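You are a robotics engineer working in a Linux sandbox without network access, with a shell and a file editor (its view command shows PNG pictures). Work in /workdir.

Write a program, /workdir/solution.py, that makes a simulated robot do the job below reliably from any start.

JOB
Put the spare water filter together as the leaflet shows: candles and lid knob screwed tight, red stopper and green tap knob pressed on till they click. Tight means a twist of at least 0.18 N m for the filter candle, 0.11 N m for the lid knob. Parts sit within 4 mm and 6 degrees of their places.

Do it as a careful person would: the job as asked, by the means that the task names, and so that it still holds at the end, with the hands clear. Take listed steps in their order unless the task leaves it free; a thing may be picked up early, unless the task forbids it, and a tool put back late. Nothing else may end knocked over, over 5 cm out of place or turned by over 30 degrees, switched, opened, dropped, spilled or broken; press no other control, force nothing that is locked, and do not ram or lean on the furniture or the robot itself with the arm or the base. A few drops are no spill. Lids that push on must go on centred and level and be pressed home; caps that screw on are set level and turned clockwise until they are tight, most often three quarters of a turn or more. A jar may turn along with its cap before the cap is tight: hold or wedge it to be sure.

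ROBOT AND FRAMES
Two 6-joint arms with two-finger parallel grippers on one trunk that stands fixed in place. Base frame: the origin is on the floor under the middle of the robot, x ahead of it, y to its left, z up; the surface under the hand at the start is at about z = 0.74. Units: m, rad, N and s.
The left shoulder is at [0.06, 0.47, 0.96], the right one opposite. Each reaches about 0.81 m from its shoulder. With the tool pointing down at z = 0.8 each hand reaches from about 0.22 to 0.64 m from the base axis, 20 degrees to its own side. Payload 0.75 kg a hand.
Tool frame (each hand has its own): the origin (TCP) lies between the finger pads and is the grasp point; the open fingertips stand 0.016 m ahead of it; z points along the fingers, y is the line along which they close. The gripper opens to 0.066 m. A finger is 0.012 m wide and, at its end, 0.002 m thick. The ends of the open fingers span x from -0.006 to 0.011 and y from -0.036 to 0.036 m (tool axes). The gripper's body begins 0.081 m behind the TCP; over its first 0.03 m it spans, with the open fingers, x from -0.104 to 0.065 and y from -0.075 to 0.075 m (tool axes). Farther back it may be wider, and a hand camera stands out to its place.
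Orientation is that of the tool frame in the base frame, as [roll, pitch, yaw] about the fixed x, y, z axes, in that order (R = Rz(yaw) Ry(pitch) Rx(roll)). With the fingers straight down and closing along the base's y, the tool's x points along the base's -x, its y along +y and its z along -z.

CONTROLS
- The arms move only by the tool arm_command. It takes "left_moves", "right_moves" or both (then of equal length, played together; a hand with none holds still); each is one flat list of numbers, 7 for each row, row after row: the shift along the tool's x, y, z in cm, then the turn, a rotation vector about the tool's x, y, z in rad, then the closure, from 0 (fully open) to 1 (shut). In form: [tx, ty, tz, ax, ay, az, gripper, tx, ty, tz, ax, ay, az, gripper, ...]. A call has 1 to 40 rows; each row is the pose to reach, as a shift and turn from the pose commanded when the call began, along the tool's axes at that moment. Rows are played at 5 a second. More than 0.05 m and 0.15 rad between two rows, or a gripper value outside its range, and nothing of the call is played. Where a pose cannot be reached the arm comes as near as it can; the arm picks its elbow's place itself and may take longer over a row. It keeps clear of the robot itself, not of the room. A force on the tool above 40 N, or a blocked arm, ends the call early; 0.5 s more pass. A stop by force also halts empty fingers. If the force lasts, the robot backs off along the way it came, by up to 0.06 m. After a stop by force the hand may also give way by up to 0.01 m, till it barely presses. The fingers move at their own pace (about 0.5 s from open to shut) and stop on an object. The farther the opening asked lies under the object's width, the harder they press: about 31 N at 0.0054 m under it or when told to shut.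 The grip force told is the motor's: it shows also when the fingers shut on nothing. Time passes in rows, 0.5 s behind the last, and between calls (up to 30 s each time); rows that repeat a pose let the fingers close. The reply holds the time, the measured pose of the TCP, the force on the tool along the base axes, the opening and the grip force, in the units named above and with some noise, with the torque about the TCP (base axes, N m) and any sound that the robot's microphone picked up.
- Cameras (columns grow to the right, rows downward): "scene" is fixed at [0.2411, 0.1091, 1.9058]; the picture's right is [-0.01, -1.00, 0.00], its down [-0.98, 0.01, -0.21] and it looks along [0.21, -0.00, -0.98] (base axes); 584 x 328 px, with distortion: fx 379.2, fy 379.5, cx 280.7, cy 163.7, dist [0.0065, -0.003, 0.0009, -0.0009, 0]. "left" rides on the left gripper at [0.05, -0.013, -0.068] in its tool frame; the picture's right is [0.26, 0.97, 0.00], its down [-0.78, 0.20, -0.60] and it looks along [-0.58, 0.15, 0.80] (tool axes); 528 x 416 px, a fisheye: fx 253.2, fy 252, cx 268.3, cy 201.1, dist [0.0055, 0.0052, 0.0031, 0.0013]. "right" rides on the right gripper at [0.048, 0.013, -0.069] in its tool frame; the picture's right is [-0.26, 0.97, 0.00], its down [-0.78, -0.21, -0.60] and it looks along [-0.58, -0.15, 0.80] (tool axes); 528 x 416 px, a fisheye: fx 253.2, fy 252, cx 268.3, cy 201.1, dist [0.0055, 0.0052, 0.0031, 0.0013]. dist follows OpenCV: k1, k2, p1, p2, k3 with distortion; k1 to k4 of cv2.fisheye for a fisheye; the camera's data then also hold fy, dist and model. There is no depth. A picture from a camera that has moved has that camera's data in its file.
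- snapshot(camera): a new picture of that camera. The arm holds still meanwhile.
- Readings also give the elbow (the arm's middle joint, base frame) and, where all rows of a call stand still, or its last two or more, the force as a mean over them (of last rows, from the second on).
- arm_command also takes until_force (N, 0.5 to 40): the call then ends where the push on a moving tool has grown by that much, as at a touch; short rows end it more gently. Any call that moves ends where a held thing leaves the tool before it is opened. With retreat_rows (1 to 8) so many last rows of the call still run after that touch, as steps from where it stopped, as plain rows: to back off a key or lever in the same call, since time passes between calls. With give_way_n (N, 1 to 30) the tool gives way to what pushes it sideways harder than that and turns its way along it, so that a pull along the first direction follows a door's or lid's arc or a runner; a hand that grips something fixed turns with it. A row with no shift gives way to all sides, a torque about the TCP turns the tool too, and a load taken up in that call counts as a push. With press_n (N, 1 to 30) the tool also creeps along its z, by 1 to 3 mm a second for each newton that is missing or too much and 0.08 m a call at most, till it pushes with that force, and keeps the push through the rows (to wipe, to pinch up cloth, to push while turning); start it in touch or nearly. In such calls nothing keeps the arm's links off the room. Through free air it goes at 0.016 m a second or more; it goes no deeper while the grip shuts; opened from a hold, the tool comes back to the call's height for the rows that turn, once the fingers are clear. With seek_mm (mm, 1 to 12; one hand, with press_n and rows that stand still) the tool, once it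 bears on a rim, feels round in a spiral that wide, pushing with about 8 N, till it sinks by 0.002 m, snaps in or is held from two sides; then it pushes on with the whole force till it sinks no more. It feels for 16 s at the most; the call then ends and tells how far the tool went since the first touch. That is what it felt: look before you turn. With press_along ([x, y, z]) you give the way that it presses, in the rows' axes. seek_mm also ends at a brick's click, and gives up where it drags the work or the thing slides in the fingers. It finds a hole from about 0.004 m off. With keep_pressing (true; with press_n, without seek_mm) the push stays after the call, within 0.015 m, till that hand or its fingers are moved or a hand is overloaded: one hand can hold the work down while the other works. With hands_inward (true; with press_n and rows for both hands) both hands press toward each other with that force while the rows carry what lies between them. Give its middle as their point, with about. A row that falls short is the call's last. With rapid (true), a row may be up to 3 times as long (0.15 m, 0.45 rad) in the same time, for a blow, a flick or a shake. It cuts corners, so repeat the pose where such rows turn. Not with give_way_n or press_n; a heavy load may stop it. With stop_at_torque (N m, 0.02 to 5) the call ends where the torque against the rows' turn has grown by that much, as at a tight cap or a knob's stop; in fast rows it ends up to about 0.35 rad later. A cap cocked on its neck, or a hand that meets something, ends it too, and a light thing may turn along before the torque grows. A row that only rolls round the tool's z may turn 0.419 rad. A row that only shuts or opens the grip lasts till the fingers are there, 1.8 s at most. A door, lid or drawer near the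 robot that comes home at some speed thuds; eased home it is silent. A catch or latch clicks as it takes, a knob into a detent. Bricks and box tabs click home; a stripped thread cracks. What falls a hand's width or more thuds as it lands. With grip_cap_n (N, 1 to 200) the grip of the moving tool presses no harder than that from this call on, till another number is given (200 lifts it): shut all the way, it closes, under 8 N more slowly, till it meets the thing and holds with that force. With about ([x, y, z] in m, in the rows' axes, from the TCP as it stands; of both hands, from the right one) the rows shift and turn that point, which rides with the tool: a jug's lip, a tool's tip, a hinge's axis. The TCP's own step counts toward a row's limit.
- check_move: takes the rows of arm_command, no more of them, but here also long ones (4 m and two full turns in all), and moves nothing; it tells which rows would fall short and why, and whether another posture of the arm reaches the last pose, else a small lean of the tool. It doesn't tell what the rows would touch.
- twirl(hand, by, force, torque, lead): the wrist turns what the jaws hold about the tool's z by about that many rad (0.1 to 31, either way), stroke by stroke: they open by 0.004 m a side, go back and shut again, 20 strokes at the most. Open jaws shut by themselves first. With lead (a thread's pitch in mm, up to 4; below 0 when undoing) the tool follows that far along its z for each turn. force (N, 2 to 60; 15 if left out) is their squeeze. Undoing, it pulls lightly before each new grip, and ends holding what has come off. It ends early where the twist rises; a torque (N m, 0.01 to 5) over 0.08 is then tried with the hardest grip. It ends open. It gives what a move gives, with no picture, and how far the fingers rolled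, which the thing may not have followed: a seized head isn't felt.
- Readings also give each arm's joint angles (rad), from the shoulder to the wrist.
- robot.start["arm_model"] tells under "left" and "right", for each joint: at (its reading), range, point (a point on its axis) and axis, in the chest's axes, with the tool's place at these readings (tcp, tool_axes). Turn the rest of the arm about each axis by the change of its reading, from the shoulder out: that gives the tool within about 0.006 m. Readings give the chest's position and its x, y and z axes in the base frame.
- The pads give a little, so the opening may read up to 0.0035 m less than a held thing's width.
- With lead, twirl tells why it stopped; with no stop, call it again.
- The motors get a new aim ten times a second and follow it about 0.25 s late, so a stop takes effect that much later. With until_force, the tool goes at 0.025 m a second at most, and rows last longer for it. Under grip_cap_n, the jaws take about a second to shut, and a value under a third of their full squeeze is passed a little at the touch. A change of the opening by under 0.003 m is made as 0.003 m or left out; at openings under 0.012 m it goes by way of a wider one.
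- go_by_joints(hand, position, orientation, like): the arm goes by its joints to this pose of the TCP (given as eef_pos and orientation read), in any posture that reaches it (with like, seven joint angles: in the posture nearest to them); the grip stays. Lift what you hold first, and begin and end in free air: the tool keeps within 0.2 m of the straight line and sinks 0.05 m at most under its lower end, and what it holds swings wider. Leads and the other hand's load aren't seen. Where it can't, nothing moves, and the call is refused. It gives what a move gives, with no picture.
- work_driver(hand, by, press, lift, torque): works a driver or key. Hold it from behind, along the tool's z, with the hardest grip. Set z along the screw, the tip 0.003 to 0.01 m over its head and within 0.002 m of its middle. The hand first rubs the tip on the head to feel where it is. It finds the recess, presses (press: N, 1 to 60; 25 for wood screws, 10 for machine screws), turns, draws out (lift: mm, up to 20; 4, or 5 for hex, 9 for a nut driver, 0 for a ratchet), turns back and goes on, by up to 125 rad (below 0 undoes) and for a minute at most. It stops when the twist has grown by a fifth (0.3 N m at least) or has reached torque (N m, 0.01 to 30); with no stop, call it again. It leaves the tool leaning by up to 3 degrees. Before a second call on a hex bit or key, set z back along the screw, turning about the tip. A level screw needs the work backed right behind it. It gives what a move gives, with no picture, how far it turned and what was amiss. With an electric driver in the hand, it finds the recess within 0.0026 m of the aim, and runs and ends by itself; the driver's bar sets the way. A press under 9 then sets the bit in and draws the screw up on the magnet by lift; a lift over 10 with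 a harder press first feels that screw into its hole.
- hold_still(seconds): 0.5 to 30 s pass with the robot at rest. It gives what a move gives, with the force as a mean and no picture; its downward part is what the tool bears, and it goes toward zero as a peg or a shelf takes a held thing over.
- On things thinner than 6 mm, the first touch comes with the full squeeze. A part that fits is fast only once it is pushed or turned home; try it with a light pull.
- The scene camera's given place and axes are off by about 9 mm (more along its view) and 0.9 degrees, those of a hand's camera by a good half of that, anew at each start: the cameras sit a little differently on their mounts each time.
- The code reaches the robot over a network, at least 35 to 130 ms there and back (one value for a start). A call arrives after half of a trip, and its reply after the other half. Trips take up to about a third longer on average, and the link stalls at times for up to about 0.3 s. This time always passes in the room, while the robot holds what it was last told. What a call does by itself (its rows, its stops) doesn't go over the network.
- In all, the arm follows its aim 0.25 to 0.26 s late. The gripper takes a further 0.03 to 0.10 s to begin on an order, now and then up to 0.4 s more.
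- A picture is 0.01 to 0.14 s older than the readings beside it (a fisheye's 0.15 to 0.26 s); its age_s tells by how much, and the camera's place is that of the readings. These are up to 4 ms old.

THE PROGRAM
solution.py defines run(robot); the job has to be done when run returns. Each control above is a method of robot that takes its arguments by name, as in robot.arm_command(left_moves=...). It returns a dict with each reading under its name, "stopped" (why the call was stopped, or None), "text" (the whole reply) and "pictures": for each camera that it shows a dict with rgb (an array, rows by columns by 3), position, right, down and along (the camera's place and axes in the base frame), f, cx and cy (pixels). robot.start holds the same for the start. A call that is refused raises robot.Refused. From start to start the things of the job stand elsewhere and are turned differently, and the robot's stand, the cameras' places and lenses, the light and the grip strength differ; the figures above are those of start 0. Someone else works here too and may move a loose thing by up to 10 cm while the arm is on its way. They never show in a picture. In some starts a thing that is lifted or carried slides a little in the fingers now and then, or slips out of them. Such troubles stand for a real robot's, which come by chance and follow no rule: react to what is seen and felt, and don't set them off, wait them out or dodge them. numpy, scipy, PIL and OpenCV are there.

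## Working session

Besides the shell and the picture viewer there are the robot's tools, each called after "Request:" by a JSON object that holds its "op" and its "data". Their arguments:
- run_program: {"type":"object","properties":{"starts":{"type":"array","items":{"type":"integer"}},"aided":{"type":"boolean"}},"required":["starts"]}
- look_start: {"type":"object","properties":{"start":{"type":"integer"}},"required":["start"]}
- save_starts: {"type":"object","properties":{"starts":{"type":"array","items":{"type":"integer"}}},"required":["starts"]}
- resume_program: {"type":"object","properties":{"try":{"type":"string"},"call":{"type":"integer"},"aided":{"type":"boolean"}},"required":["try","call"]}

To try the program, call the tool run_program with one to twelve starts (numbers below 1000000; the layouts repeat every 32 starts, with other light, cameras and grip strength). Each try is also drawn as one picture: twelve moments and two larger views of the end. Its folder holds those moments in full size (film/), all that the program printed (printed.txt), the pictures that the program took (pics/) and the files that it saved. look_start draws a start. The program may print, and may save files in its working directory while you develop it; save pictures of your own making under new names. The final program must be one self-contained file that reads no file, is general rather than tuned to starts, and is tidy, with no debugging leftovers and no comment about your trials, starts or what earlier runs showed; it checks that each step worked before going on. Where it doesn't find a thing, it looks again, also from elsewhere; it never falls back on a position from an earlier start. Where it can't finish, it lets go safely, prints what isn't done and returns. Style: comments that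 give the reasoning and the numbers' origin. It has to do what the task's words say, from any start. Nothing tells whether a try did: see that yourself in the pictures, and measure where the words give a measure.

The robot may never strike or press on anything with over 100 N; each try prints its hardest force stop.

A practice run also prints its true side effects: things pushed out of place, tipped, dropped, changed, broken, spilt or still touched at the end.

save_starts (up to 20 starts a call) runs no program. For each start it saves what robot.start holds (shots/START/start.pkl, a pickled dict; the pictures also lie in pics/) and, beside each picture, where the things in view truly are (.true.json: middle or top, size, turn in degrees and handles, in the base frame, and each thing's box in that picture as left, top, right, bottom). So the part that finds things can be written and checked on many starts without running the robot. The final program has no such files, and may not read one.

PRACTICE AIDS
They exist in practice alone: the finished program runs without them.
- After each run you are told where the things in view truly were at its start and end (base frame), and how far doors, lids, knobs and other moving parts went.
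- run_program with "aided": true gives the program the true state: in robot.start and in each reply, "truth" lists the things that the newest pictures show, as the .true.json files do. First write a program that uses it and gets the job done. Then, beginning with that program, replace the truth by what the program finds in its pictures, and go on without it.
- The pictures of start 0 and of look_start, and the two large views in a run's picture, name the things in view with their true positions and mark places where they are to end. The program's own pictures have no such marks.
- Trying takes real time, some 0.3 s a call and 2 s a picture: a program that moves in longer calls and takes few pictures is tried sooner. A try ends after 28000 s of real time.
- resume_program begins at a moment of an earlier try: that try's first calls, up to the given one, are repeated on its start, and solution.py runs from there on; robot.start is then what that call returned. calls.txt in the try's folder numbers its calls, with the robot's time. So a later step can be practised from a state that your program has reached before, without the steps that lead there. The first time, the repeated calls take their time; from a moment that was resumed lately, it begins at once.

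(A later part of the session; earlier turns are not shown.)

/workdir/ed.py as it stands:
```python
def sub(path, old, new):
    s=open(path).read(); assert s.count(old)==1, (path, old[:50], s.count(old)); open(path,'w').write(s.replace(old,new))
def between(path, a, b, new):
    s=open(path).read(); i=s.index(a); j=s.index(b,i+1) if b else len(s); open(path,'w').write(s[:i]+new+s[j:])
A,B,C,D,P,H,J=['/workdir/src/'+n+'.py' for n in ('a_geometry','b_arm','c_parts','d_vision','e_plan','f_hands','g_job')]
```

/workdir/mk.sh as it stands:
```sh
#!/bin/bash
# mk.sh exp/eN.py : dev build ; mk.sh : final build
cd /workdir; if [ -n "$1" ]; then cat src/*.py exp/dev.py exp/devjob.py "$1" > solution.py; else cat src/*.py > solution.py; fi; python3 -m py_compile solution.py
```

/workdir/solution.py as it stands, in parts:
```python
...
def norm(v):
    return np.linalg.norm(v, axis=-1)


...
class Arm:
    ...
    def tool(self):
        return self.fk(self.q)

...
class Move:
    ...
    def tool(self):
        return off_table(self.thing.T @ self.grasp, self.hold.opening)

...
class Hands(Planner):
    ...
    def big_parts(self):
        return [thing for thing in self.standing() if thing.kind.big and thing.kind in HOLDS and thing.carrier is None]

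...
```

```bash
cd /workdir && cat src/f_hands.py
```

```text
# ----------------------------------------------------------------------------
# Looking, taking and setting down
# ----------------------------------------------------------------------------

# Tool places (x, y, z), yaws and leans from which the right hand's camera sees its half of the table from all sides;
# the left hand takes the mirror image. They differ in every joint, which is what shows the joints' offsets.
SURVEY = [(0.24, -0.50, 0.99, -0.2, 0.0), (0.46, -0.56, 0.96, 1.5, 0.0), (0.50, -0.38, 0.98, -0.5, -0.1),
          (0.42, -0.30, 0.96, 0.9, 0.45), (0.30, -0.28, 1.08, 0.5, -0.25), (0.20, -0.22, 0.98, 0.0, 0.1),
          (0.27, -0.06, 0.98, 1.0, 0.0), (0.43, -0.10, 0.98, -1.2, -0.1), (0.44, -0.13, 0.97, 2.5, -0.2)]
# Freedoms for adjust(): a thing that was seen before, one seen a moment ago, one that may sit askew on its seat, one
# that may have fallen against another, and one in the hand, which the pads centre and square up.
NEARBY = np.array([2 * MM, 2 * MM, 1.5 * MM, 0.01, 0.01, 0.05])
JUST_SEEN = np.array([0.7 * MM, 0.7 * MM, 0.7 * MM, 0.003, 0.003, 0.01])
ASKEW = np.array([3 * MM, 3 * MM, 3 * MM, 0.04, 0.04, 0.1])
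LEANING = np.array([6 * MM, 6 * MM, 6 * MM, 0.15, 0.15, 0.15])
IN_HAND = np.array([1.5 * MM, 0.7 * MM, 1 * MM, 0.007, 0.01, 0.01])
# Where a hole is felt for, from where it is seen. The holes leave about 1 mm of play all round.
PECKS = np.vstack([np.zeros(3), 1.6 * MM * circle(6), 3 * MM * circle(10)])
# The push while screwing (N). With a friction of 0.35 at the chamber's radius it keeps the chamber or the lid from
# turning along up to 0.4 N m, twice the twist asked for.
PUSH = 16


def upright(T):
    return shift(*T[:3, 3]) @ spin("z", np.arctan2(T[1, 0], T[0, 0]))


def lost(thing, message):
    """A mishap that puts in doubt where a thing is."""
    thing.astray = True
    return Mishap(message)


class Hands(Planner):
    def __init__(self, robot):
        self.link = Link(robot)
        self.doubted = []
        super().__init__([Arm(self.link, side) for side in ("left", "right")])

    # Moving

    def travel(self, arm, T):
        """Take the tool to T, with the other arm out of the way."""
        for other in self.arms:
            if other is not arm:
                self.park(other)
        self.go(arm, T)
        if arm.settle(T, 2 * MM):
            raise self.bumped(arm, f"the {arm.side} arm met something")

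    def park(self, arm):
        if abs(arm.q - PARK).max() > 0.1:
            self.go(arm, arm.fk(PARK))

    def go(self, arm, T):
        for line, speed in zip(self.route(arm, T), (0.025, 0.04, 0.02)):
            stopped = len(line) and arm.follow(arm.lead(line), speed)
            if stopped:
                raise self.bumped(arm, f"the {arm.side} arm was stopped: {stopped}")

    def lower(self, arm, T, near=5 * MM, force=6):
        """Go down to T, or till something bears with that force. Returns how far above T the tool stays.

        Friction sets the robot's own gentle stops off in free air, so from such a stop or from `near` on the arm goes
        in steps of 1.3 mm, each of which adds 8 N at most."""
        point = np.zeros(3) if arm.held is None else arm.held.T[:3, 3]
        goal = apply(T, point)

        def height():
            return apply(arm.tool, point)[2] - goal[2]

        if height() > near + 2 * MM:
            arm.glide(shift(z=near) @ T, until_force=15)
        free = arm.load
        for _ in range(int(height() / MM) + 6):
            before = height()
            if before < 0.6 * MM or arm.sink(point, goal, min(before, 1.3 * MM)):
                break
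            if arm.load - free > force and before - height() < 0.6 * MM:
                break
        return height()

    def big_parts(self):
        return [thing for thing in self.standing() if thing.kind.big and thing.kind in HOLDS and thing.carrier is None]

    def neighbours(self, tool):
        """The big parts that a shove of 10 cm could have brought against the gripper, which stands out by 12 cm."""
        return [thing for thing in self.big_parts() if norm((thing.middle - tool[:3, 3])[:2]) < thing.kind.radius + 0.22]

    def bumped(self, arm, message):
        """A mishap by touch, which puts the places of the hand's neighbours in doubt."""
        for thing in self.neighbours(arm.tool):
            thing.astray = True
        return Mishap(message)

    def above(self, arm, T, height):
        """T raised by that height, or by as much of it as the arm reaches."""
        raised = shift(z=np.linspace(height, 0, 6)) @ T
        return raised[np.argmax(np.isfinite(arm.strain(arm.ik(raised))))]

    # Looking

    def look(self, arm):
        arm.play(arm.aim[None])  # the picture is older than the readings, so the arm has to be at rest before it
        return View(arm, self.link.call("snapshot", camera=arm.side)["pictures"][arm.side])

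    def views_of(self, place, count, distance=0.13, arms=None):
        """Up to so many views of a place. A big thing in the hand would fill the picture, so its arm takes none."""
        arms, views = [arm for arm in arms or self.arms if not (arm.held and arm.held.kind.big)], []
        for _ in range(count):
            arm, T = self.viewpoint(place, distance, arms, views)
            if arm:
                self.travel(arm, T)
                if not arm.held:
                    arm.grip(FULL_OPENING)
                views.append(self.look(arm))
        return views

    def look_round(self):
        places = [np.array([x, y, TABLE + 0.03]) for y in (0.45, 0.25, 0.08, -0.08, -0.25, -0.45) for x in (0.32, 0.56)]
        return [view for place in places for view in self.views_of(place, 1, 0.18)]

    def survey(self):
        views = []
        for arm in self.arms:
            arm.follow([PARK])
        for arm in self.arms:
            for x, y, z, yaw, lean in SURVEY:
                arm.follow([arm.ik(shift(x, y * arm.sign, z) @ spin("z", yaw * arm.sign) @ spin("y", np.pi - lean))])
                views.append(self.look(arm))
            arm.follow([arm.ik(shift(0.35, -0.3 * arm.sign, 1.05) @ spin("y", np.pi)), PARK])
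        self.world, missing, self.table = first_sight(views, self.arms)
        if missing:
            missing = share_out(self.look_round(), missing, self.world, self.table > 5 * MM)
        for kind in missing:
            if kind is not LEAFLET:
                raise Trouble(f"the {kind.name} is not to be found")

    def sighted(self, thing, views, freedom=NEARBY, span=10 * MM, least=SEEN):
        """Refit a thing near where it is believed to be; a lying candle or stopper is tried end for end too. If it does
        not show there, the belief is left as it was."""
        before, best = thing.T, (-1, thing.T)
        starts = [(before, reach) for reach in sorted({0, span})]
        if thing.arm is None and thing.lies and thing.kind.stud:
            starts.append((shift(*thing.middle) @ spin("z", np.pi) @ shift(*-thing.middle) @ before, span))
        for thing.T, reach in starts:
            match(views, thing, self.world, reach, span / 4 + MM)
            adjust(views, {thing: freedom}, self.world, (16, 10, 5, 3, 2)[thing.arm is None:])
            score = evidence(views, thing, self.world)
            if score > best[0] + 0.1:
                best = (score, thing.T)
        score, T = best
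        thing.T = T if score > least else before
        return score > least

    def refit(self, thing, views, freedom):
        """Let a thing's pose change by a wide freedom. Then shade can lead the fit astray, so the new pose is kept only
        if its outline lies clearly better on edges."""
        before, least = thing.T, support(views, thing, self.world) + 0.15
        self.sighted(thing, views, freedom, span=0, least=0.05)
        if support(views, thing, self.world) < max(least, 0.55):
            thing.T = before

    def confirm(self, thing, views, freedom=NEARBY, span=10 * MM):
        if not self.sighted(thing, views, freedom, span):
            raise lost(thing, f"the {thing.name} is not where it was")

    def check_neighbours(self, view, thing):
        """See that the thing's big neighbours are in their places, if they are well in sight. They then score 0.3 or
        more, and 0.2 or less once moved. So that a false alarm cannot repeat itself, each may raise one only."""
        for other in self.neighbours(view.arm.tool):
            twin = Thing(other.kind, other.T)
            score = match([view], twin, [rest for rest in self.world if rest is not other], 10 * MM, 3.5 * MM)
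            if other is not thing.root and other not in self.doubted and twin.in_sight > 50 and score < 0.25:
                self.doubted.append(other)
                raise lost(other, f"the {other.name} is not where it was")

    def orient(self, thing):
        """See how the crock or the chamber is turned. The crock's rim hides its tap from above, so it is looked at from
        four sides; the chamber's sockets show from well above it only."""
        if thing.kind is CROCK:
            views = [view for place in apply(thing.T @ TURNS[::6], PEG[:3, 3]) for view in self.views_of(place, 1)]
        else:
            views = self.views_of(apply(thing.T, 0.01 * UP), 2, 0.2)
        self.confirm(thing, views, ON_TABLE, 0.03)
        find_turn(views, thing, self.world)

    def find_again(self, thing):
        """Look for a thing that is astray: with the things that it is stacked with, then on its own near its last
        place, and unless it is plain to see there, all over the table."""
        views = self.views_of(thing.middle + thing.kind.height / 2 * UP, 3, 0.17)
        if not self.find_stack(thing, views):
            score, found, views = self.find_alone(thing, views, norm((CELLS - thing.middle)[..., :2]) < 0.2)
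            if score < 0.4:
                score, found, views = max((score, found, views), self.find_alone(thing, self.look_round(), True),
                                          key=lambda result: result[0])
            if score < SEEN:
                raise Trouble(f"the {thing.name} is not to be found")
            thing.put(found.T)
            thing.marks, thing.fitted = thing.kind.marks, False
            self.refit(thing, views, LEANING)
            if thing.kind.keys and not thing.lies:
                self.orient(thing)
        thing.astray = False

    def find_stack(self, thing, views):
        """Things that sit on each other are moved together, so the stack is tried at all places within 11 cm, by a part
        that is sure to be in it. Returns whether the thing is still on it."""
        root, before = thing.root, thing.root.T
        part = thing.carrier if thing.carrier and not thing.fitted else thing
        apart = [other for other in self.world if other.root is not root]
        if len(apart) == len(self.world) - 1:
            return False
        if not self.sighted(part, views, least=0.4):
            twin = Thing(part.kind, part.T)
            match(views, twin, apart, 0.11, 5 * MM)
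            root.T = twin.T @ inv(part.T) @ before
            if not self.sighted(part, views):
                root.T = before
                return False
        return part is thing or self.sighted(thing, views, ASKEW, thing.kind.radius / 3, least=0.3)

    def find_alone(self, thing, views, allowed):
        """The best sign of a thing on the allowed cells, checked from close by: its score, a twin there, the views."""
        others = [other for other in self.world if other is not thing]

        def best(cells):
            found = search(views, thing.kind, others, cells & (self.table > 5 * MM), fallen=True)
            return next((pair for pair in found if not any(overlap(pair[1], other) for other in others)), (0, None))

        score, twin = best(allowed)
        if score > SEEN:
            views = self.views_of(twin.middle + thing.kind.height / 2 * UP, 3, 0.15) or views
            score, twin = best(norm((CELLS - twin.middle)[..., :2]) < 0.06)
        return score, twin, views

    def take_stock(self):
        """Find all loose parts anew, in case one was taken for another or has been moved unseen."""
        for thing in self.big_parts():
            self.find_again(thing)
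        loose = [thing for thing in self.standing() if not thing.kind.big and thing.carrier is None]
        world = [thing for thing in self.world if thing not in loose]
        if not share_out(self.look_round(), [thing.kind for thing in loose], world, self.table > 5 * MM):
            self.world = world

    # Taking and setting down

    def grasp(self, move):
        """Close the fingers on a thing, after a look at it from 5 cm over the grasp."""
        arm, thing, hold = move.arm, move.thing, move.hold
        arm.grip(min(hold.opening, FULL_OPENING * (1 - arm.closure)))
        self.travel(arm, self.above(arm, move.tool, 0.05))
        arm.grip(hold.opening)
        expected, view = move.tool, self.look(arm)
        self.confirm(thing, [view])
        self.check_neighbours(view, thing)
        if thing.kind.bore and not thing.lies and on_its_head(view, thing):
            thing.T = thing.T @ shift(z=thing.kind.height) @ spin("x", np.pi)
            raise Mishap(f"the {thing.name} stands on its head")
        if norm(untwist(inv(expected) @ move.tool)[3:]) > 30 * DEG:
            raise Mishap(f"the {thing.name} lies the other way round")
        self.failed.append(move.tool)  # till it has worked
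        # The joints stick and slip, now and then by 5 mm at the tool; then the way down is made anew.
        for tolerance in (2.5 * MM, 3.5 * MM, np.inf):
            arm.settle(self.above(arm, move.tool, 0.02))
            if self.lower(arm, move.tool) > 3 * MM:
                thing.astray = True
                raise self.bumped(arm, f"the hand met something on its way to the {thing.name}")
            arm.relax()
            if norm((arm.tool - move.tool)[:3, 3] * [0.7, 0.7, 1]) < tolerance:
                break
        self.close_on(arm, thing, hold)
        self.failed.pop()

    def grasp_in_place(self, thing):
        """Grasp a thing that is not to be lifted, with the better arm. Returns the move."""
        hold = HOLDS[thing.kind]
        costs = {arm: self.costs_at(arm, thing, hold, thing.T, hold.opening)[hold.seating] for arm in self.arms}
        move = cheapest(Move(thing, arm, hold, costs[arm], None, hold.grasps[hold.seating]) for arm in self.arms)
        if move is None:
            raise Trouble(f"no hand can get at the {thing.name}")
        self.grasp(move)
        return move

    def haul(self, move, thing, motions):
        """Slide a thing that is grasped by these motions, each counted from where it stood, and let go of it. A drag of
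        10 N makes the waist trail by 3 cm, so each stage is aimed ahead by what the last one trailed."""
        arm, before = move.arm, thing.T
        start = move.thing.T @ inv(move.pinched)
        for stage, motion in enumerate(list(motions) + [motions[-1]] * 5):
            miss = untwist(inv(motion @ start) @ arm.tool)
            arrived = stage >= len(motions) and norm(miss[:2]) < 0.8 * MM and abs(miss[5]) < DEG
            if arrived or arm.follow([arm.ik(motion @ start) + arm.aim - arm.q], 0.01, free=False):
                break
        arm.relax()
        after = arm.tool @ inv(start) @ before
        thing.T = upright(shift(z=before[2, 3] - after[2, 3]) @ after)
        self.back_off(arm)

    def close_on(self, arm, thing, hold):
        arm.grip(hold.squeeze)
        if not -6 * MM < arm.width - hold.width < 4 * MM:
            arm.grip(hold.opening)
            raise lost(thing, f"the fingers did not close on the {thing.name}")
        arm.grip_width = arm.width

    def take(self, move):
        """Grasp a thing, lift it and see how it lies in the hand."""
        arm, thing = move.arm, move.thing
        self.grasp(move)
        # What hangs to one side of the pads may pivot between them; what hangs straight below them keeps its tilt.
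        thing.pivots = thing.lies or thing.kind.big
        thing.put(move.pinched, arm=arm)
        arm.held, thing.hold, thing.bound_for = thing, move.hold, move.target
        arm.glide(self.above(arm, arm.tool, 0.03), 0.01)
        view = self.look(arm)
        self.check_hold(arm)
        self.sighted(thing, [view], IN_HAND * ([1, 1, 1, 3, 5, 3] if thing.pivots else 1), span=0, least=0.05)

    def check_hold(self, arm):
        if arm.emptied:
            raise Mishap(f"the {arm.held.name} slipped out of the fingers")

    def look_for_slide(self, arm):
        """See whether the held thing has slid down between the pads, or pivoted."""
        thing, view = arm.held, self.look(arm)
        self.check_hold(arm)
        downward = 0.7 * MM + 3.5 * MM * abs(arm.tool[2, :3])
        self.refit(thing, [view], np.r_[downward, 0.01, 0.15 if thing.pivots else 0.015, 0.02])
        return view

    def let_go(self, arm, seat):
        thing = arm.held
        arm.relax()
        thing.put(arm.tool @ thing.T)
        arm.held = None
        self.back_off(arm)
        # A seat centres the thing; on the table it stays where the hand left it.
        astray = np.zeros(2) if seat.carrier else (thing.middle - apply(seat.T, thing.kind.middle))[:2]
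        thing.put(shift(*astray) @ seat.T, seat.carrier)

    def back_off(self, arm):
        """Open the fingers as far as leaves them the most room, and rise off what they held."""
        way = self.column(arm, arm.tool)[:2]
        openings = np.minimum(arm.width + np.arange(8, 25, 2) * MM, FULL_OPENING)
        room = [gaps(apply(arm.fk(way), finger_points(opening)), self.standing()).min() for opening in openings]
        arm.grip(openings[np.argmax(room)])
        arm.glide(arm.fk(way[-1]), 0.008)

    def hover(self, arm, seat, depth):
        """Carry the held thing to a place over a seat that takes it `depth` deep, and look at both from clear above the
        carrier. Returns the seat as turned to suit the hand."""
        thing, carrier = arm.held, seat.carrier
        turned = self.seating_turn(arm, seat)
        if turned is None:
            raise Mishap(f"the {thing.name} lies awkwardly in the hand")
        tool = turned.T @ inv(thing.T)
        if carrier is None and self.neighbours(tool):
            self.travel(arm, self.above(arm, tool, OVERHEAD))
            self.check_neighbours(self.look(arm), thing)
        height = max(depth, carrier.kind.height - seat.offset[2, 3] if carrier else 0) + 0.015
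        self.travel(arm, self.above(arm, tool, height))
        view = self.look_for_slide(arm)
        if carrier and not self.sighted(carrier, [view], JUST_SEEN, span=0, least=0.12) and carrier.in_sight > 50:
            raise lost(carrier, f"the {carrier.name} is not where it was")
        return turned

    def land(self, arm, T, depth):
        """Lower the held thing to the pose T from clear above a rim `depth` high. Returns how far it stays above T."""
        thing = arm.held
        tool = T @ inv(thing.T)
        arm.settle(shift(z=depth + 4 * MM) @ tool)
        arm.trim(thing.T[:3, 3], T[:3, 3])
        height = self.lower(arm, shift(z=-5 * MM) @ tool, depth + 9 * MM) - 5 * MM
        self.check_hold(arm)
        if height < -4.3 * MM:
            raise Mishap(f"nothing is under the {thing.name}")
        if height > depth + 7 * MM:
            raise Mishap(f"something is under the {thing.name}")
        return height

    def feel_in(self, arm, seat, depth):
        """Lower the held thing into a seat whose rim would keep it `depth` too high. Where it lands on the rim, it is
        lifted and tried a little to the side; dragging it over the rim would turn it in the fingers.

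        The camera tells the thing's height to about 2 mm. So a shallow drop may show only against a try that stayed
        higher, and then the lowest try is made again."""
        pecks, tries = list(PECKS), []
        while pecks and len(tries) < 20:
            offset = pecks.pop(0)
            height = self.land(arm, shift(*offset) @ seat.T, depth)
            tries.append((height, offset))
            lowest, best = min(tries, key=lambda pair: pair[0])
            inside = np.clip(max(pair[0] for pair in tries) - 2.2 * MM, depth - 3 * MM, depth - MM)
            if height < inside:
                return
            if lowest < inside and len(tries) % 2 == 0:
                pecks.insert(0, best)
            arm.relax()
            arm.glide(shift(z=6 * MM) @ arm.tool)
        raise Mishap(f"the {arm.held.name} does not go in")

    def set_down(self, arm, place):
        thing = arm.held
        thing.rested.append(apply(place.T, thing.kind.middle))
        depth = thing.kind.stud if place.carrier else 0
        place = self.hover(arm, place, depth)
        if place.carrier:
            self.feel_in(arm, place, depth)
        elif self.lower(arm, shift(z=-3 * MM) @ place.T @ inv(thing.T), 8 * MM, 4) > 9 * MM:
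            raise self.bumped(arm, f"something is under the {thing.name}")
        self.let_go(arm, place)

    def free_hands(self):
        """After a mishap: lift the hands off the work, look for what is astray, and put down what they still hold."""
        for arm in self.arms:
            if arm.held:
                arm.relax()
                arm.glide(self.above(arm, arm.tool, 0.025), 0.008)
                if arm.emptied:
                    self.write_off(arm)
            elif abs(arm.q - PARK).max() > 0.1:
                arm.relax()
                self.back_off(arm)
        for thing in self.standing():
            if thing.astray:
                self.find_again(thing)
        for arm in self.arms:
            if arm.held:
                self.look_for_slide(arm)
                self.set_down(arm, self.place_aside(arm))

    def write_off(self, arm):
        """The held thing has slipped out. It is likeliest to be straight below: in its seat, if that is there."""
        thing, seat = arm.held, arm.held.bound_for
        last = arm.tool @ thing.T
        if seat and seat.carrier and norm((last - seat.T)[:2, 3]) < 0.02:
            thing.put(seat.T, seat.carrier)
        else:
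            thing.put(shift(*floors(self.standing())[cell_of(last[:3, 3])]) @ thing.kind.rests[0])
        arm.held, thing.astray = None, True

    # Fastening

    def press(self, arm, most):
        """Press the held thing straight down, 2 N harder each time, till it snaps in."""
        start, lead, heard = arm.tool, arm.aim - arm.q, len(self.link.sounds)
        for force in np.arange(2, 1.5 * most, 2):
            sunk = start[2, 3] - arm.tool[2, 3]
            if "snap" in self.link.sounds[heard:] or arm.load > most or sunk > 6 * MM:
                break
            arm.nudge(arm.ik(shift(z=-sunk) @ start) + lead + arm.spring(force))
        if "snap" not in self.link.sounds[heard:]:
            arm.held.T = inv(arm.tool) @ start @ arm.held.T  # it has not given way, so the pads have slid along it
            raise Mishap(f"the {arm.held.name} did not click")

    def turning(self, arm, centre, angles, push=PUSH):
        """Aims that push the held part down and turn it on by these angles, clockwise about centre."""
        part = arm.tool @ arm.held.T
        lag = arm.sign * (arm.aim - arm.q)[5]
        parts = shift(*(centre - part[:3, 3])[:2]) @ upright(part) @ spin("z", -lag - np.asarray(angles))
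        return arm.ik(parts @ inv(arm.held.T)) + arm.spring(push)

    def regrip(self, arm, centre, roll):
        """Wind the wrist to that roll. The backs of the open fingers would catch on the chamber's rim and swing the
        chamber off its seat, so they open by 3 mm a side only and rise by 1 cm, which leaves them 6 mm of room."""
        thing, tcp = arm.held, np.zeros(3)
        arm.relax()
        part = shift(*centre[:2], (arm.tool @ thing.T)[2, 3])
        goal = (part @ thing.hold.grasps[0, 0])[:3, 3]
        arm.grip(thing.hold.width + 6 * MM)
        arm.glide(pose(goal + 0.01 * UP, (upright(arm.tool) @ spin("x", np.pi))[:3, :3]))
        arm.trim(tcp, goal, MM)
        if arm.follow([np.r_[arm.aim[:5], roll * arm.sign]], stop_at_torque=0.2):
            raise Mishap(f"the fingers caught on something beside the {thing.name}")
        for _ in range(12):
            if arm.tool[2, 3] > goal[2] + MM:
                arm.sink(tcp, goal, 1.3 * MM)
        arm.trim(tcp, goal)
        self.close_on(arm, thing, thing.hold)
        thing.T = inv(arm.tool) @ part

    def tighten(self, arm, centre, tight, most):
        """Go on turning in steps, by `most` rad or till the twist, read at rest, passes `tight`. At the thread's end it
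        rises by 1.2 N m a rad, so the steps shrink as it grows."""
        twist = 0
        while arm.sign * arm.q[5] < 2.85 and (most > 0 or twist > 0.1):
            step = np.clip((tight - twist) / 2, 0.03, 0.12)
            arm.nudge(self.turning(arm, centre, step), 5)
            twist, most = arm.twist, most - step
            if twist > tight:
                return True
        return False

    def screw(self, arm, turns, tight):
        """Turn the held part down its thread of so many turns till it takes the twist `tight`. Returns whether it does.

        The last of the way is made in steps. The robot's own stop on torque is only a guard: it tells no peak, and
        springs back so that the carrier turns."""
        thing, centre = arm.held, (arm.tool @ arm.held.T)[:3, 3]
        end = 2 * np.pi * turns
        while True:
            arm.nudge(self.turning(arm, centre, 0))
            places = [centre]
            while arm.sign * arm.q[5] < 2.3:
                roll = arm.sign * arm.q[5]
                # Well past the expected end, the thread has caught late or not at all, and steps would take too long.
                run = min(1.55, 2.55 - roll, end - 0.5 - thing.turned if thing.turned < end + 1.5 else 1)
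                stopped = run < 0.22 or arm.play(self.turning(arm, centre, np.arange(0.11, run, 0.11)), free=False,
                                                 stop_at_torque=0.16)
                done = (stopped or arm.twist > 0.12) and self.tighten(arm, centre, tight, 0.6)
                self.check_hold(arm)
                thing.turned += max(arm.sign * arm.q[5] - roll, 0.1)
                if done or thing.turned > end + 4 * np.pi:
                    return done
                places.append((arm.tool @ thing.T)[:3, 3])
            # The thread leads the hand round its true axis, so the part seems to circle about that.
            centre = np.mean(places[:4], 0)
            self.regrip(arm, centre, -2.6)

    def unscrew(self, arm, turns):
        """Turn the held part back till it is sure to be off its thread."""
        thing, centre = arm.held, (arm.tool @ arm.held.T)[:3, 3]
        for _ in range(int(min(thing.turned, 2 * np.pi * turns) + 2)):
            if arm.sign * arm.q[5] < -1.7:
                self.regrip(arm, centre, 2.6)
            arm.play(self.turning(arm, centre, np.linspace(-0.1, -1, 10), 4), free=False)
        thing.turned = 0.0
```

```bash
cd /workdir && cat src/g_job.py; cat exp/part.py; cat exp/devjob.py | head -80
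```

```text
# ----------------------------------------------------------------------------
# The job
# ----------------------------------------------------------------------------

class Job(Hands):
    site = None

    def one(self, kind):
        return self.things(kind)[0]

    def loose(self, kind):
        """The thing of this kind that is to be fitted next: the nearest to the right arm, as that clears the way."""
        return min((thing for thing in self.things(kind) if not thing.fitted),
                   key=lambda thing: norm(thing.middle - SHOULDER["right"]))

    def carry_out(self, move, seat=None):
        """Make a move; one that leads to `seat` ends with the thing in the hand. The seat's carrier is looked at first,
        and by the same arm, so that this arm's errors cancel."""
        target = move.target
        if target.carrier:
            self.confirm(target.carrier, self.views_of(target.T[:3, 3] + 0.015 * UP, 2, 0.13, [move.arm]))
        self.take(move)
        if target is not seat:
            self.set_down(move.arm, target)

    def bring(self, thing, seat, depth):
        """Bring a thing over a seat that takes it `depth` deep. Returns its arm, and the seat as turned."""
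        for _ in range(8):
            self.carry_out(self.next_move(thing, seat), seat)
            if thing.arm:
                return thing.arm, self.hover(thing.arm, seat, depth)
        raise Mishap(f"the {thing.name} cannot be brought to its place")

    def insert(self, thing, seat, depth):
        arm, seat = self.bring(thing, seat, depth)
        self.feel_in(arm, seat, depth)
        return arm, seat

    def misfit(self, thing, seat):
        """The pose of a thing in its seat's frame, from two looks at it and its carrier."""
        views = self.views_of(apply(thing.T, thing.kind.height * UP), 2)
        self.sighted(seat.carrier, views, JUST_SEEN, span=0)
        self.confirm(thing, views, ASKEW)
        return inv(seat.T) @ thing.T

    def lay_on(self, thing, seat, depth):
        """Fit a part that only rests on its carrier. Caught on the rim, one side of it would stay 8 mm high or more."""
        self.let_go(*self.insert(thing, seat, depth))
        error = self.misfit(thing, seat)
        off = apply(error, thing.kind.middle) - thing.kind.middle
        if max(norm(off[:2]), off[2]) > 3.5 * MM or angle_between(error[:3, 2], UP) * thing.kind.reach > 3 * MM:
            raise Mishap(f"the {thing.name} sits askew")
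        thing.fitted = True

    def snap_on(self, thing, seat, depth, most):
        arm, seat = self.insert(thing, seat, depth)
        self.press(arm, most)
        self.let_go(arm, seat)
        thing.fitted = thing.fast = True

    def screw_on(self, kind, seat, turns, tight):
        """Screw a part on, or go on with one that a mishap left on its thread: pulling that would lift its carrier."""
        begun = [thing for thing in self.things(kind) if thing.fitted and not thing.fast]
        thing = begun[0] if begun else self.loose(kind)
        if thing.fitted:
            arm = self.grasp_in_place(thing).arm
            thing.put(inv(arm.tool) @ thing.T, arm=arm)
            arm.held, thing.hold = thing, HOLDS[kind]
        else:
            # The thread's mouth centres a part from 2 mm off and holds it 3 to 5 mm high; the turns will tell the rest.
            arm, seat = self.bring(thing, seat, 9 * MM)
            self.land(arm, seat.T, 9 * MM)
        thing.fitted = True
        try:
            # A part that is tight more than half a turn early is cocked, or the hand has met something.
            thing.fast = self.screw(arm, turns, tight) and thing.turned > 2 * np.pi * (turns - 0.5)
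            if not thing.fast:
                self.unscrew(arm, turns)
                thing.fitted = False
                raise Mishap(f"the {thing.name} did not run true on its thread")
        finally:
            if thing.fitted:
                self.let_go(arm, seat)

    # The steps

    def place_crock(self):
        """The crock stands too far out for a hand to point down over it, and is too heavy to lift: it is drawn nearer.
        While its rim is free, this also brings it back if somebody has moved it."""
        crock = self.one(CROCK)
        if self.site is None:
            self.site = self.choose_site(crock)
        for _ in range(20):
            if norm((crock.T[:3, 3] - self.site)[:2]) < (0.025 if crock.fitted else 0.012):
                crock.fitted = True
                return
            hindrances = self.in_the_way(crock, self.site)
            if hindrances:
                thing, takers, allowed = hindrances[0]
                self.carry_out(self.next_move(thing, takers=takers, keep_clear=allowed))
            else:
                self.drag(crock)
        raise Mishap("the crock does not come to the building site")

    def drag(self, crock):
        move, leg = self.drag_leg(crock, self.site)
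        self.grasp(move)
        self.haul(move, crock, shift(*np.outer(leg, np.linspace(0, 1, int(norm(leg) / 0.04) + 2)[1:])))
        self.orient(crock)

    def fit_tap_knob(self):
        self.place_crock()
        # It clicks at about 16 N; from 22 N on, a push on the tap tips the crock.
        self.snap_on(self.loose(TAP_KNOB), Seat(self.one(CROCK), PEG), 7 * MM, most=20)

    def fit_cartridge(self):
        self.place_crock()
        self.lay_on(self.loose(CARTRIDGE), Seat(self.one(CROCK), shift(z=0.022)), 13 * MM)

    def fit_collar(self):
        self.place_crock()
        collar = self.loose(COLLAR)
        self.lay_on(collar, Seat(self.one(CROCK), shift(z=0.112)), 8 * MM)
        collar.offset = shift(*collar.offset[:3, 3])  # it is round, so it can hand the crock's turn on to the chamber

    def fit_chamber(self):
        chamber, collar = self.loose(CHAMBER), self.one(COLLAR)
        if chamber.marks is CHAMBER.marks:
            self.orient(chamber)
        self.lay_on(chamber, Seat(collar, shift(z=0.0097), keyed=True), 10 * MM)
        # One socket is easily taken for the other if the chamber did not stand level, so its turn is found once more.
        chamber.fitted = False
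        self.orient(chamber)
        if angle_between(chamber.T[:3, 0], collar.T[:3, 0]) > 20 * DEG:
            raise Mishap("the upper chamber faces the wrong way")
        chamber.fitted = True

    def off_centre(self, thing):
        """The chamber's or the lid's shift and turn in the crock's frame. All of the filter is fitted to the same
        pictures, so that the arm's errors cancel; those at the tap tell the crock's turn."""
        crock = self.one(CROCK)
        views = self.views_of(apply(crock.T, PEG[:3, 3]), 2)
        self.confirm(crock, views)
        views += self.views_of(apply(thing.T, 0.05 * UP), 2, 0.16)
        self.confirm(thing, views, NEARBY * [1, 1, 1, 1, 1, 3])
        stack = [part for kind in (CROCK, COLLAR, CHAMBER, LID) for part in self.things(kind) if part.fitted]
        adjust(views, dict.fromkeys(stack, NEARBY * [1, 1, 1, 0.1, 0.1, 1]), self.world, (3, 2, 2))
        return untwist(inv(crock.T) @ thing.T) * [1, 1, 0, 0, 0, thing.kind is CHAMBER]

    def square_up(self, kind, handle, slack):
        """The chamber has 3 mm of play on the collar and turns freely, and screwing shifts it. Slide it, or the lid and
        it along with that, to within `slack` of the crock's axis and 3 degrees of the tap's line."""
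        crock, thing = self.one(CROCK), self.one(kind)
        for attempt in range(5):
            error = self.off_centre(thing)
            # A haul is good to 1 mm only, so with each try a little more is put up with.
            if norm(error[:2]) < slack + 0.3 * MM * attempt and abs(error[5]) < (3 + 0.4 * attempt) * DEG:
                return
            move = self.grasp_in_place(self.one(handle))
            axis, back = shift(*thing.T[:3, 3]), -crock.T[:3, :3] @ error[:3]
            shares = np.linspace(0, 1, int(abs(error[5]) / 0.1) + 2)[1:]
            self.haul(move, thing, shift(*np.outer(back, shares)) @ axis @ spin("z", -error[5] * shares) @ inv(axis))
        raise Mishap(f"the {thing.name} does not come into line with the crock")

    def fit_stopper(self):
        # It clicks at about 21 N.
        self.snap_on(self.loose(STOPPER), Seat(self.one(CHAMBER), STOPPER_HOLE @ shift(z=0.0038)), 6 * MM, most=28)

    def fit_seal(self, socket):
        seal = self.loose(SEAL)
        arm, seat = self.insert(seal, Seat(self.one(CHAMBER), socket @ shift(z=0.003)), 7.5 * MM)
        self.let_go(arm, seat)
        views = self.views_of(seal.middle, 2)
        self.sighted(seat.carrier, views, JUST_SEEN, span=0)
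        # Black shows badly in the chamber's shade, so the edges decide; a bare socket's rim gives a third of them.
        self.sighted(seal, views, JUST_SEEN, span=0, least=-1)
        if support(views, seal, self.world) < 0.55:
            raise lost(seal, "the seal does not lie round its socket")
        seal.fitted = True

    def fit_candle(self, socket):
        # The twist reads up to 0.1 N m high, so both screws are made that much tighter than asked.
        self.screw_on(CANDLE, Seat(self.one(CHAMBER), socket @ shift(z=0.004)), turns=3, tight=0.3)

    def fit_lid(self):
        self.lay_on(self.loose(LID), Seat(self.one(CHAMBER), shift(z=0.087)), 8 * MM)

    def fit_lid_knob(self):
        self.screw_on(LID_KNOB, Seat(self.one(LID), shift(z=0.034)), turns=4, tight=0.22)

    def steps(self):
        """The leaflet's steps, in its order."""
        return [("find the parts", self.survey), ("place the crock", self.place_crock),
                ("press the tap knob on", self.fit_tap_knob), ("put the cartridge in", self.fit_cartridge),
                ("put the collar on", self.fit_collar), ("put the upper chamber on", self.fit_chamber),
                ("line the upper chamber up", lambda: self.square_up(CHAMBER, CHAMBER, 4 * MM)),
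                ("press the stopper in", self.fit_stopper),
                ("put the first seal on", lambda: self.fit_seal(SOCKETS[0])),
                ("put the second seal on", lambda: self.fit_seal(SOCKETS[1])),
                ("screw the first candle in", lambda: self.fit_candle(SOCKETS[0])),
                ("screw the second candle in", lambda: self.fit_candle(SOCKETS[1])),
                ("line the upper chamber up again", lambda: self.square_up(CHAMBER, CHAMBER, 1.8 * MM)),
                ("put the lid on", self.fit_lid), ("screw the lid knob on", self.fit_lid_knob),
                ("centre the lid", lambda: self.square_up(LID, LID_KNOB, 2.4 * MM)),
                ("take the hands away", lambda: [self.park(arm) for arm in self.arms])]

    def persist(self, name, step):
        """Do a step; after a mishap, free the hands and begin it anew. Three mishaps, or seeing no way on, suggest that
        something is not as it is believed to be, so then stock is taken first."""
        setbacks = 0
        while setbacks < 8:
            try:
                if setbacks:
                    self.free_hands()
                if setbacks == 3:
                    self.take_stock()
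                return step()
            except (Mishap, Trouble) as setback:
                if isinstance(setback, Trouble) and setbacks >= 3:
                    raise
                setbacks = 3 if isinstance(setback, Trouble) else setbacks + 1
                print(f"Setback in the step '{name}': {setback}.")
        raise Trouble("it went wrong too often")

    def give_up(self):
        """Put down what the hands hold and take them away. What finds no proper place is set down right where it is."""
        try:
            self.free_hands()
        except (Mishap, Trouble):
            for arm in self.arms:
                if arm.held:
                    drop = apply(arm.tool @ arm.held.T, arm.held.kind.skin)[:, 2].min() - TABLE
                    arm.glide(shift(z=-drop) @ arm.tool, until_force=12)
                    self.let_go(arm, Seat(None, arm.tool @ arm.held.T))
        for arm in self.arms:
            self.park(arm)


def run(robot):
    job = Job(robot)
    steps = job.steps()
    try:
        while steps:
            job.persist(*steps[0])
            steps.pop(0)
        print("The filter is put together.")
    except Exception as trouble:  # whatever it is, the hands must not stay on the work
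        print(f"Giving up: {trouble}. Not done: {'; '.join(name for name, _ in steps)}.")
        try:
            job.give_up()
        except Exception as more:
            print(f"The hands could not be taken away: {more}.")
def run(robot): whole(robot, 2)


# ---- dev wrapper: logging and checkpoints
import os, time, traceback
KINDS = {k.name: k for k in (CROCK, CHAMBER, LID, COLLAR, CARTRIDGE, SEAL, TAP_KNOB, LID_KNOB, STOPPER, CANDLE, HOLDER, LEAFLET)}
ALL_HOLDS = [h for k in HOLDS for h in [HOLDS[k]] + PINCHES.get(k, [])]
def state_of(job):
    W = job.world
    return dict(arms=[{k: v for k, v in a.__dict__.items() if k not in ('link', 'held')} for a in job.arms], calls=CALLS[0],
                things=[(t.name, {k: v for k, v in t.__dict__.items() if k not in ('kind', 'arm', 'marks', 'carrier', 'hold', 'bound_for')}, t.arm and t.arm.side, len(t.marks) > len(t.kind.marks),
                         t.carrier and W.index(t.carrier), t.hold and ALL_HOLDS.index(t.hold)) for t in W],
                rest={k: v for k, v in job.__dict__.items() if k in ('table', 'site')})
def restore(job, s):
    for a, d in zip(job.arms, s['arms']): a.__dict__.update(d); a.held = None; a.aim = a.aim - a.__dict__.pop('sag', 0)
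    job.world = []; job.__dict__.update(s['rest'])
    for n, d, side, keyed, carrier, hold in s['things']:
        t = Thing(KINDS[n], np.eye(4)); t.__dict__.update(d); job.world.append(t); t.hold = None if hold is None else ALL_HOLDS[hold]
        if keyed: t.marks = t.kind.marks + t.kind.keys
        if side: t.arm = [a for a in job.arms if a.side == side][0]; t.arm.held = t
    for t, e in zip(job.world, s['things']): t.carrier = None if e[4] is None else job.world[e[4]]
# ---- end of shared part
LOG = open('log.txt', 'w'); CALLS = [0]; T0 = time.time(); SPENT = [0.0]
def log(*a): print(f'[{CALLS[0]}]', *a, file=LOG, flush=True)
def print_(*a): log('MISHAP', *a)
_print = print
def print(*a, **k): (_print if k else print_)(*a, **k)
_call = Link.call; LAST = {}
def call(self, control, **k):
    if time.time() - T0 > LIMIT[0]: raise RuntimeError('dev time limit')
    t = time.time(); r = _call(self, control, **k); CALLS[0] += 1; SPENT[0] += time.time() - t
    if r.get('stopped') or control == 'arm_command' and re.sub('stops so far[^|]*', '', extra(r)): log('   >>', control, {a: b for a, b in k.items() if 'moves' not in a}, re.sub('; the commanded pose.*|the force on the tool changed by as much as was asked', '', extra(r)))
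    if 'truth' in r:
        now = {}
        for e in r['truth']: now.setdefault(e['name'], []).append(np.array(e['centre']))
        hands = np.array([r.get(s + '_eef_pos', self.reply[s + '_eef_pos']) for s in ('left', 'right')])
        for n, ps in now.items():
            if n in LAST and len(LAST[n]) == len(ps):
                for p in ps:
                    o = min(LAST[n], key=lambda o: norm(o - p))
                    if norm(o - p) > 0.008 and norm(hands - p).min() > 0.13 and LAST.get('#' + n) == CALLS[0] - 1: log('   MOVED', n, o, p, 'hands', norm(hands - p).round(2))
            LAST[n] = ps; LAST['#' + n] = CALLS[0]
    job = JOB[0]
    for arm in job.arms if job and 'truth' in r and 'left_eef_pos' in r else ():
        t = arm.held; ts = truth_of(t.kind, r['truth']) if t else []
        if ts:
            e = min(ts, key=lambda e: norm(arm.tool[:3, 3] - e['centre'])); p = apply(inv(arm.tool), e['centre'] + GAUGE); o = HELD.get(arm.side)
            if False and o and o[0] is t and norm(o[1] - p) > 3 * MM and arm.closure > 1 - t.hold.width / FULL_OPENING and 'stop_at_torque' not in k: log('   SLID', t.name, ((p - o[1]) / MM).round(1), 'tilt', o[2], e['tilt'], f'w {arm.width / MM:.1f} z {arm.tool[2, 3]:.3f} F {arm.load:.0f}', control, len(k.get(arm.side + '_moves', [])) // 7)
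            HELD[arm.side] = (t, p, e['tilt'])
        elif not t: HELD[arm.side] = None
    return r
LIMIT = [9000]; JOB = [None]; HELD = {}; GAUGE = np.zeros(3)
Link.call = call
def gauge(job):
    tt = job.link.reply.get('truth', [])
    d = [t.middle - min((e['centre'] for e in truth_of(t.kind, tt)), key=lambda c: norm(t.middle - c)) for t in job.world if t.kind not in (CROCK, LEAFLET) and truth_of(t.kind, tt)]
    if d and not GAUGE.any(): GAUGE[:2] = np.median(d, 0)[:2]; log('GAUGE', GAUGE)
def checkpoint(job, name):
    gauge(job)
    pickle.dump(state_of(job), open(f'ck_{name}.pkl', 'wb')); log('CHECKPOINT', name, f't={job.link.reply["time"]:.0f} real={time.time() - T0:.0f} in calls={SPENT[0]:.0f} cpu={time.process_time():.0f} mem={__import__("resource").getrusage(0).ru_maxrss // 1024}')
def resume(job, path):
    s = pickle.load(open('/workdir/runs/' + path, 'rb')); restore(job, s); CALLS[0] = s['calls']
def where(job, thing):
    T = thing.T if thing.arm is None else thing.arm.tool @ thing.T
    T = shift(*-GAUGE) @ T
    return miss(thing, job.link.reply['truth'], T) if 'truth' in job.link.reply else thing.name
_look = Hands.look
def look(self, arm):
    v = _look(self, arm)
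    pickle.dump((arm.side, v.lens, arm.width, state_of(self), self.link.reply.get('truth')), open(f'view_{CALLS[0]:04d}.pkl', 'wb')); v.n = CALLS[0]
    return v
Hands.look = look
_sighted = Hands.sighted
def sighted(self, thing, views, *a, **k):
    before = thing.T; r = _sighted(self, thing, views, *a, **k); d = inv(before) @ thing.T
    log(f'  saw {"held " if thing.arm else ""}{where(self, thing)} score {evidence(views, thing, self.world):.2f} n {thing.in_sight:.0f} moved {norm(thing.middle - apply(before, thing.kind.middle)) / MM:.1f}/{norm(untwist(d)[3:]) / DEG:.1f}')
    return r
Hands.sighted = sighted
def traced(name, show=lambda self, r, *a, **k: ''):
    f = getattr(Job, name)
    def g(self, *a, **k):
```

```bash
cd /workdir && cat > /tmp/e.py <<'EOF'
from ed import *
sub(H, '''        return [thing for thing in self.big_parts() if norm((thing.middle - tool[:3, 3])[:2]) < thing.kind.radius + 0.22]
''', '''        return [part for part in self.big_parts() if norm((part.middle - tool[:3, 3])[:2]) < part.kind.radius + 0.22]
''')
EOF
PYTHONPATH=/workdir python3 /tmp/e.py; ./mk.sh; python3 exp/lint.py; awk 'length>120' solution.py; cp -r src src_v10; ./mk.sh exp/part.py
```

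```text
undefined []
unused ['_'] []
outline {'gap'}
2435 lines
```

Request:
{"op": "run_program", "data": {"starts": [153,163], "aided": true}}

```text
start 153: the program ran to its end; ended at 404 s after 277 calls; force stops 0; side effects: none; picture: runs/039_start153/film.png
truly, at the start (base frame, m): filter crock middle [0.51, 0.017, 0.8], turned 90.0 degrees; mineral cartridge middle [0.388, 0.452, 0.778], turned 77.0 degrees; filter collar middle [0.499, 0.206, 0.75], turned -96.0 degrees; upper chamber middle [0.491, -0.164, 0.787], turned 0.0 degrees; filter lid middle [0.29, 0.241, 0.762], turned -95.0 degrees; candle seal middle [0.454, -0.353, 0.745], turned -164.0 degrees; candle seal middle [0.592, -0.428, 0.745], turned -143.0 degrees; tap knob middle [0.357, -0.205, 0.75], turned 126.0 degrees; blanking stopper middle [0.545, -0.317, 0.749], turned -80.0 degrees; lid knob middle [0.519, 0.448, 0.751], turned -140.0 degrees; filter candle middle [0.628, -0.238, 0.757], turned -44.0 degrees; filter candle middle [0.285, 0.02, 0.757], turned -39.0 degrees; candle holder middle [0.32, -0.335, 0.748], turned -90.0 degrees
truly, at the end (base frame, m): filter crock middle [0.317, -0.063, 0.8], turned 87.0 degrees; mineral cartridge middle [0.388, 0.452, 0.778], turned 77.0 degrees; filter collar middle [0.499, 0.206, 0.75], turned -96.0 degrees; upper chamber middle [0.491, -0.164, 0.787], turned 0.0 degrees; filter lid middle [0.29, 0.241, 0.762], turned -95.0 degrees; candle seal middle [0.454, -0.353, 0.745], turned -164.0 degrees; candle seal middle [0.592, -0.428, 0.745], turned -143.0 degrees; tap knob middle [0.411, -0.067, 0.806], turned -33.0 degrees; blanking stopper middle [0.545, -0.317, 0.749], turned -80.0 degrees;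 lid knob middle [0.396, -0.254, 0.751], turned -92.0 degrees; filter candle middle [0.628, -0.238, 0.757], turned -44.0 degrees; filter candle middle [0.425, -0.471, 0.757], turned -174.0 degrees; candle holder middle [0.32, -0.335, 0.748], turned -90.0 degrees; water filter leaflet middle [0.752, 0.221, 0.873], turned -88.0 degrees

start 163: the program ran to its end; ended at 494 s after 356 calls; force stops 0; side effects: none; picture: runs/039_start163/film.png
truly, at the start (base frame, m): filter crock middle [0.433, -0.043, 0.8], turned 86.0 degrees; mineral cartridge middle [0.353, 0.294, 0.778], turned 121.0 degrees; filter collar middle [0.498, 0.186, 0.75], turned -95.0 degrees; upper chamber middle [0.49, -0.25, 0.787], turned -90.0 degrees; filter lid middle [0.305, 0.137, 0.762], turned -92.0 degrees; candle seal middle [0.422, -0.502, 0.745], turned -89.0 degrees; candle seal middle [0.619, -0.276, 0.745], turned -97.0 degrees; tap knob middle [0.37, -0.178, 0.75], turned -56.0 degrees; lid knob middle [0.559, 0.394, 0.751], turned -118.0 degrees; filter candle middle [0.315, -0.209, 0.757], turned 11.0 degrees; filter candle middle [0.472, -0.397, 0.757], turned 135.0 degrees; candle holder middle [0.32, -0.385, 0.748], turned -90.0 degrees
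truly, at the end (base frame, m): filter crock middle [0.323, -0.071, 0.8], turned 84.0 degrees; mineral cartridge middle [0.353, 0.294, 0.778], turned 121.0 degrees; filter collar middle [0.498, 0.186, 0.75], turned -95.0 degrees; upper chamber middle [0.52, -0.063, 0.787], turned -90.0 degrees; filter lid middle [0.305, 0.137, 0.762], turned -92.0 degrees; candle seal middle [0.422, -0.502, 0.745], turned -89.0 degrees; candle seal middle [0.619, -0.276, 0.745], turned -97.0 degrees; tap knob middle [0.417, -0.081, 0.806], turned 14.0 degrees; lid knob middle [0.234, -0.262, 0.751], turned 149.0 degrees; filter candle middle [0.565, -0.443, 0.757], turned -130.0 degrees; filter candle middle [0.472, -0.397, 0.757], turned 135.0 degrees; candle holder middle [0.32, -0.385, 0.748], turned -90.0 degrees; water filter leaflet middle [0.75, 0.062, 0.873], turned -103.0 degrees
```

```bash
cd /workdir && for s in 153 163; do echo == $s; grep -E "MISHAP|FAILED|MOVED|DONE|GAVE UP|find_again|Trouble|STACK|CHECKPOINT|orient" runs/039_start$s/log.txt | cut -c1-220; done; ./mk.sh; python3 exp/lint.py; tail -5 solution.py
```

```text
== 153
[64] STACK [484.  17.] 90.0 t0 
[64] CHECKPOINT 0 t=106 real=100 in calls=81 cpu=20 mem=274
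[223] STACK [291. -62.] 88.0 t0 
[223] CHECKPOINT 1 t=332 real=277 in calls=249 cpu=28 mem=380
[277] STACK [291. -62.] 87.0 t0 | knob 1 -120 66
[277] CHECKPOINT 2 t=404 real=361 in calls=331 cpu=30 mem=380
[277] DONE
== 163
[64] STACK [407. -41.] 86.0 t0 
[64] CHECKPOINT 0 t=103 real=101 in calls=81 cpu=20 mem=275
[111] MISHAP Setback in the step 'place the crock': the lid knob is not where it was.
[137]  find_again lid knob -2.7 2.5 -0.5
[260] STACK [297. -67.] 85.0 t0 
[260] CHECKPOINT 1 t=383 real=332 in calls=297 cpu=36 mem=373
[356] STACK [297. -68.] 84.0 t0 | knob -0 -121 66
[356] CHECKPOINT 2 t=494 real=472 in calls=434 cpu=39 mem=373
[356] DONE
undefined []
unused ['_'] []
outline {'gap'}
2435 lines
        print(f"Giving up: {trouble}. Not done: {'; '.join(name for name, _ in steps)}.")
        try:
            job.give_up()
        except Exception as more:
            print(f"The hands could not be taken away: {more}.")
```

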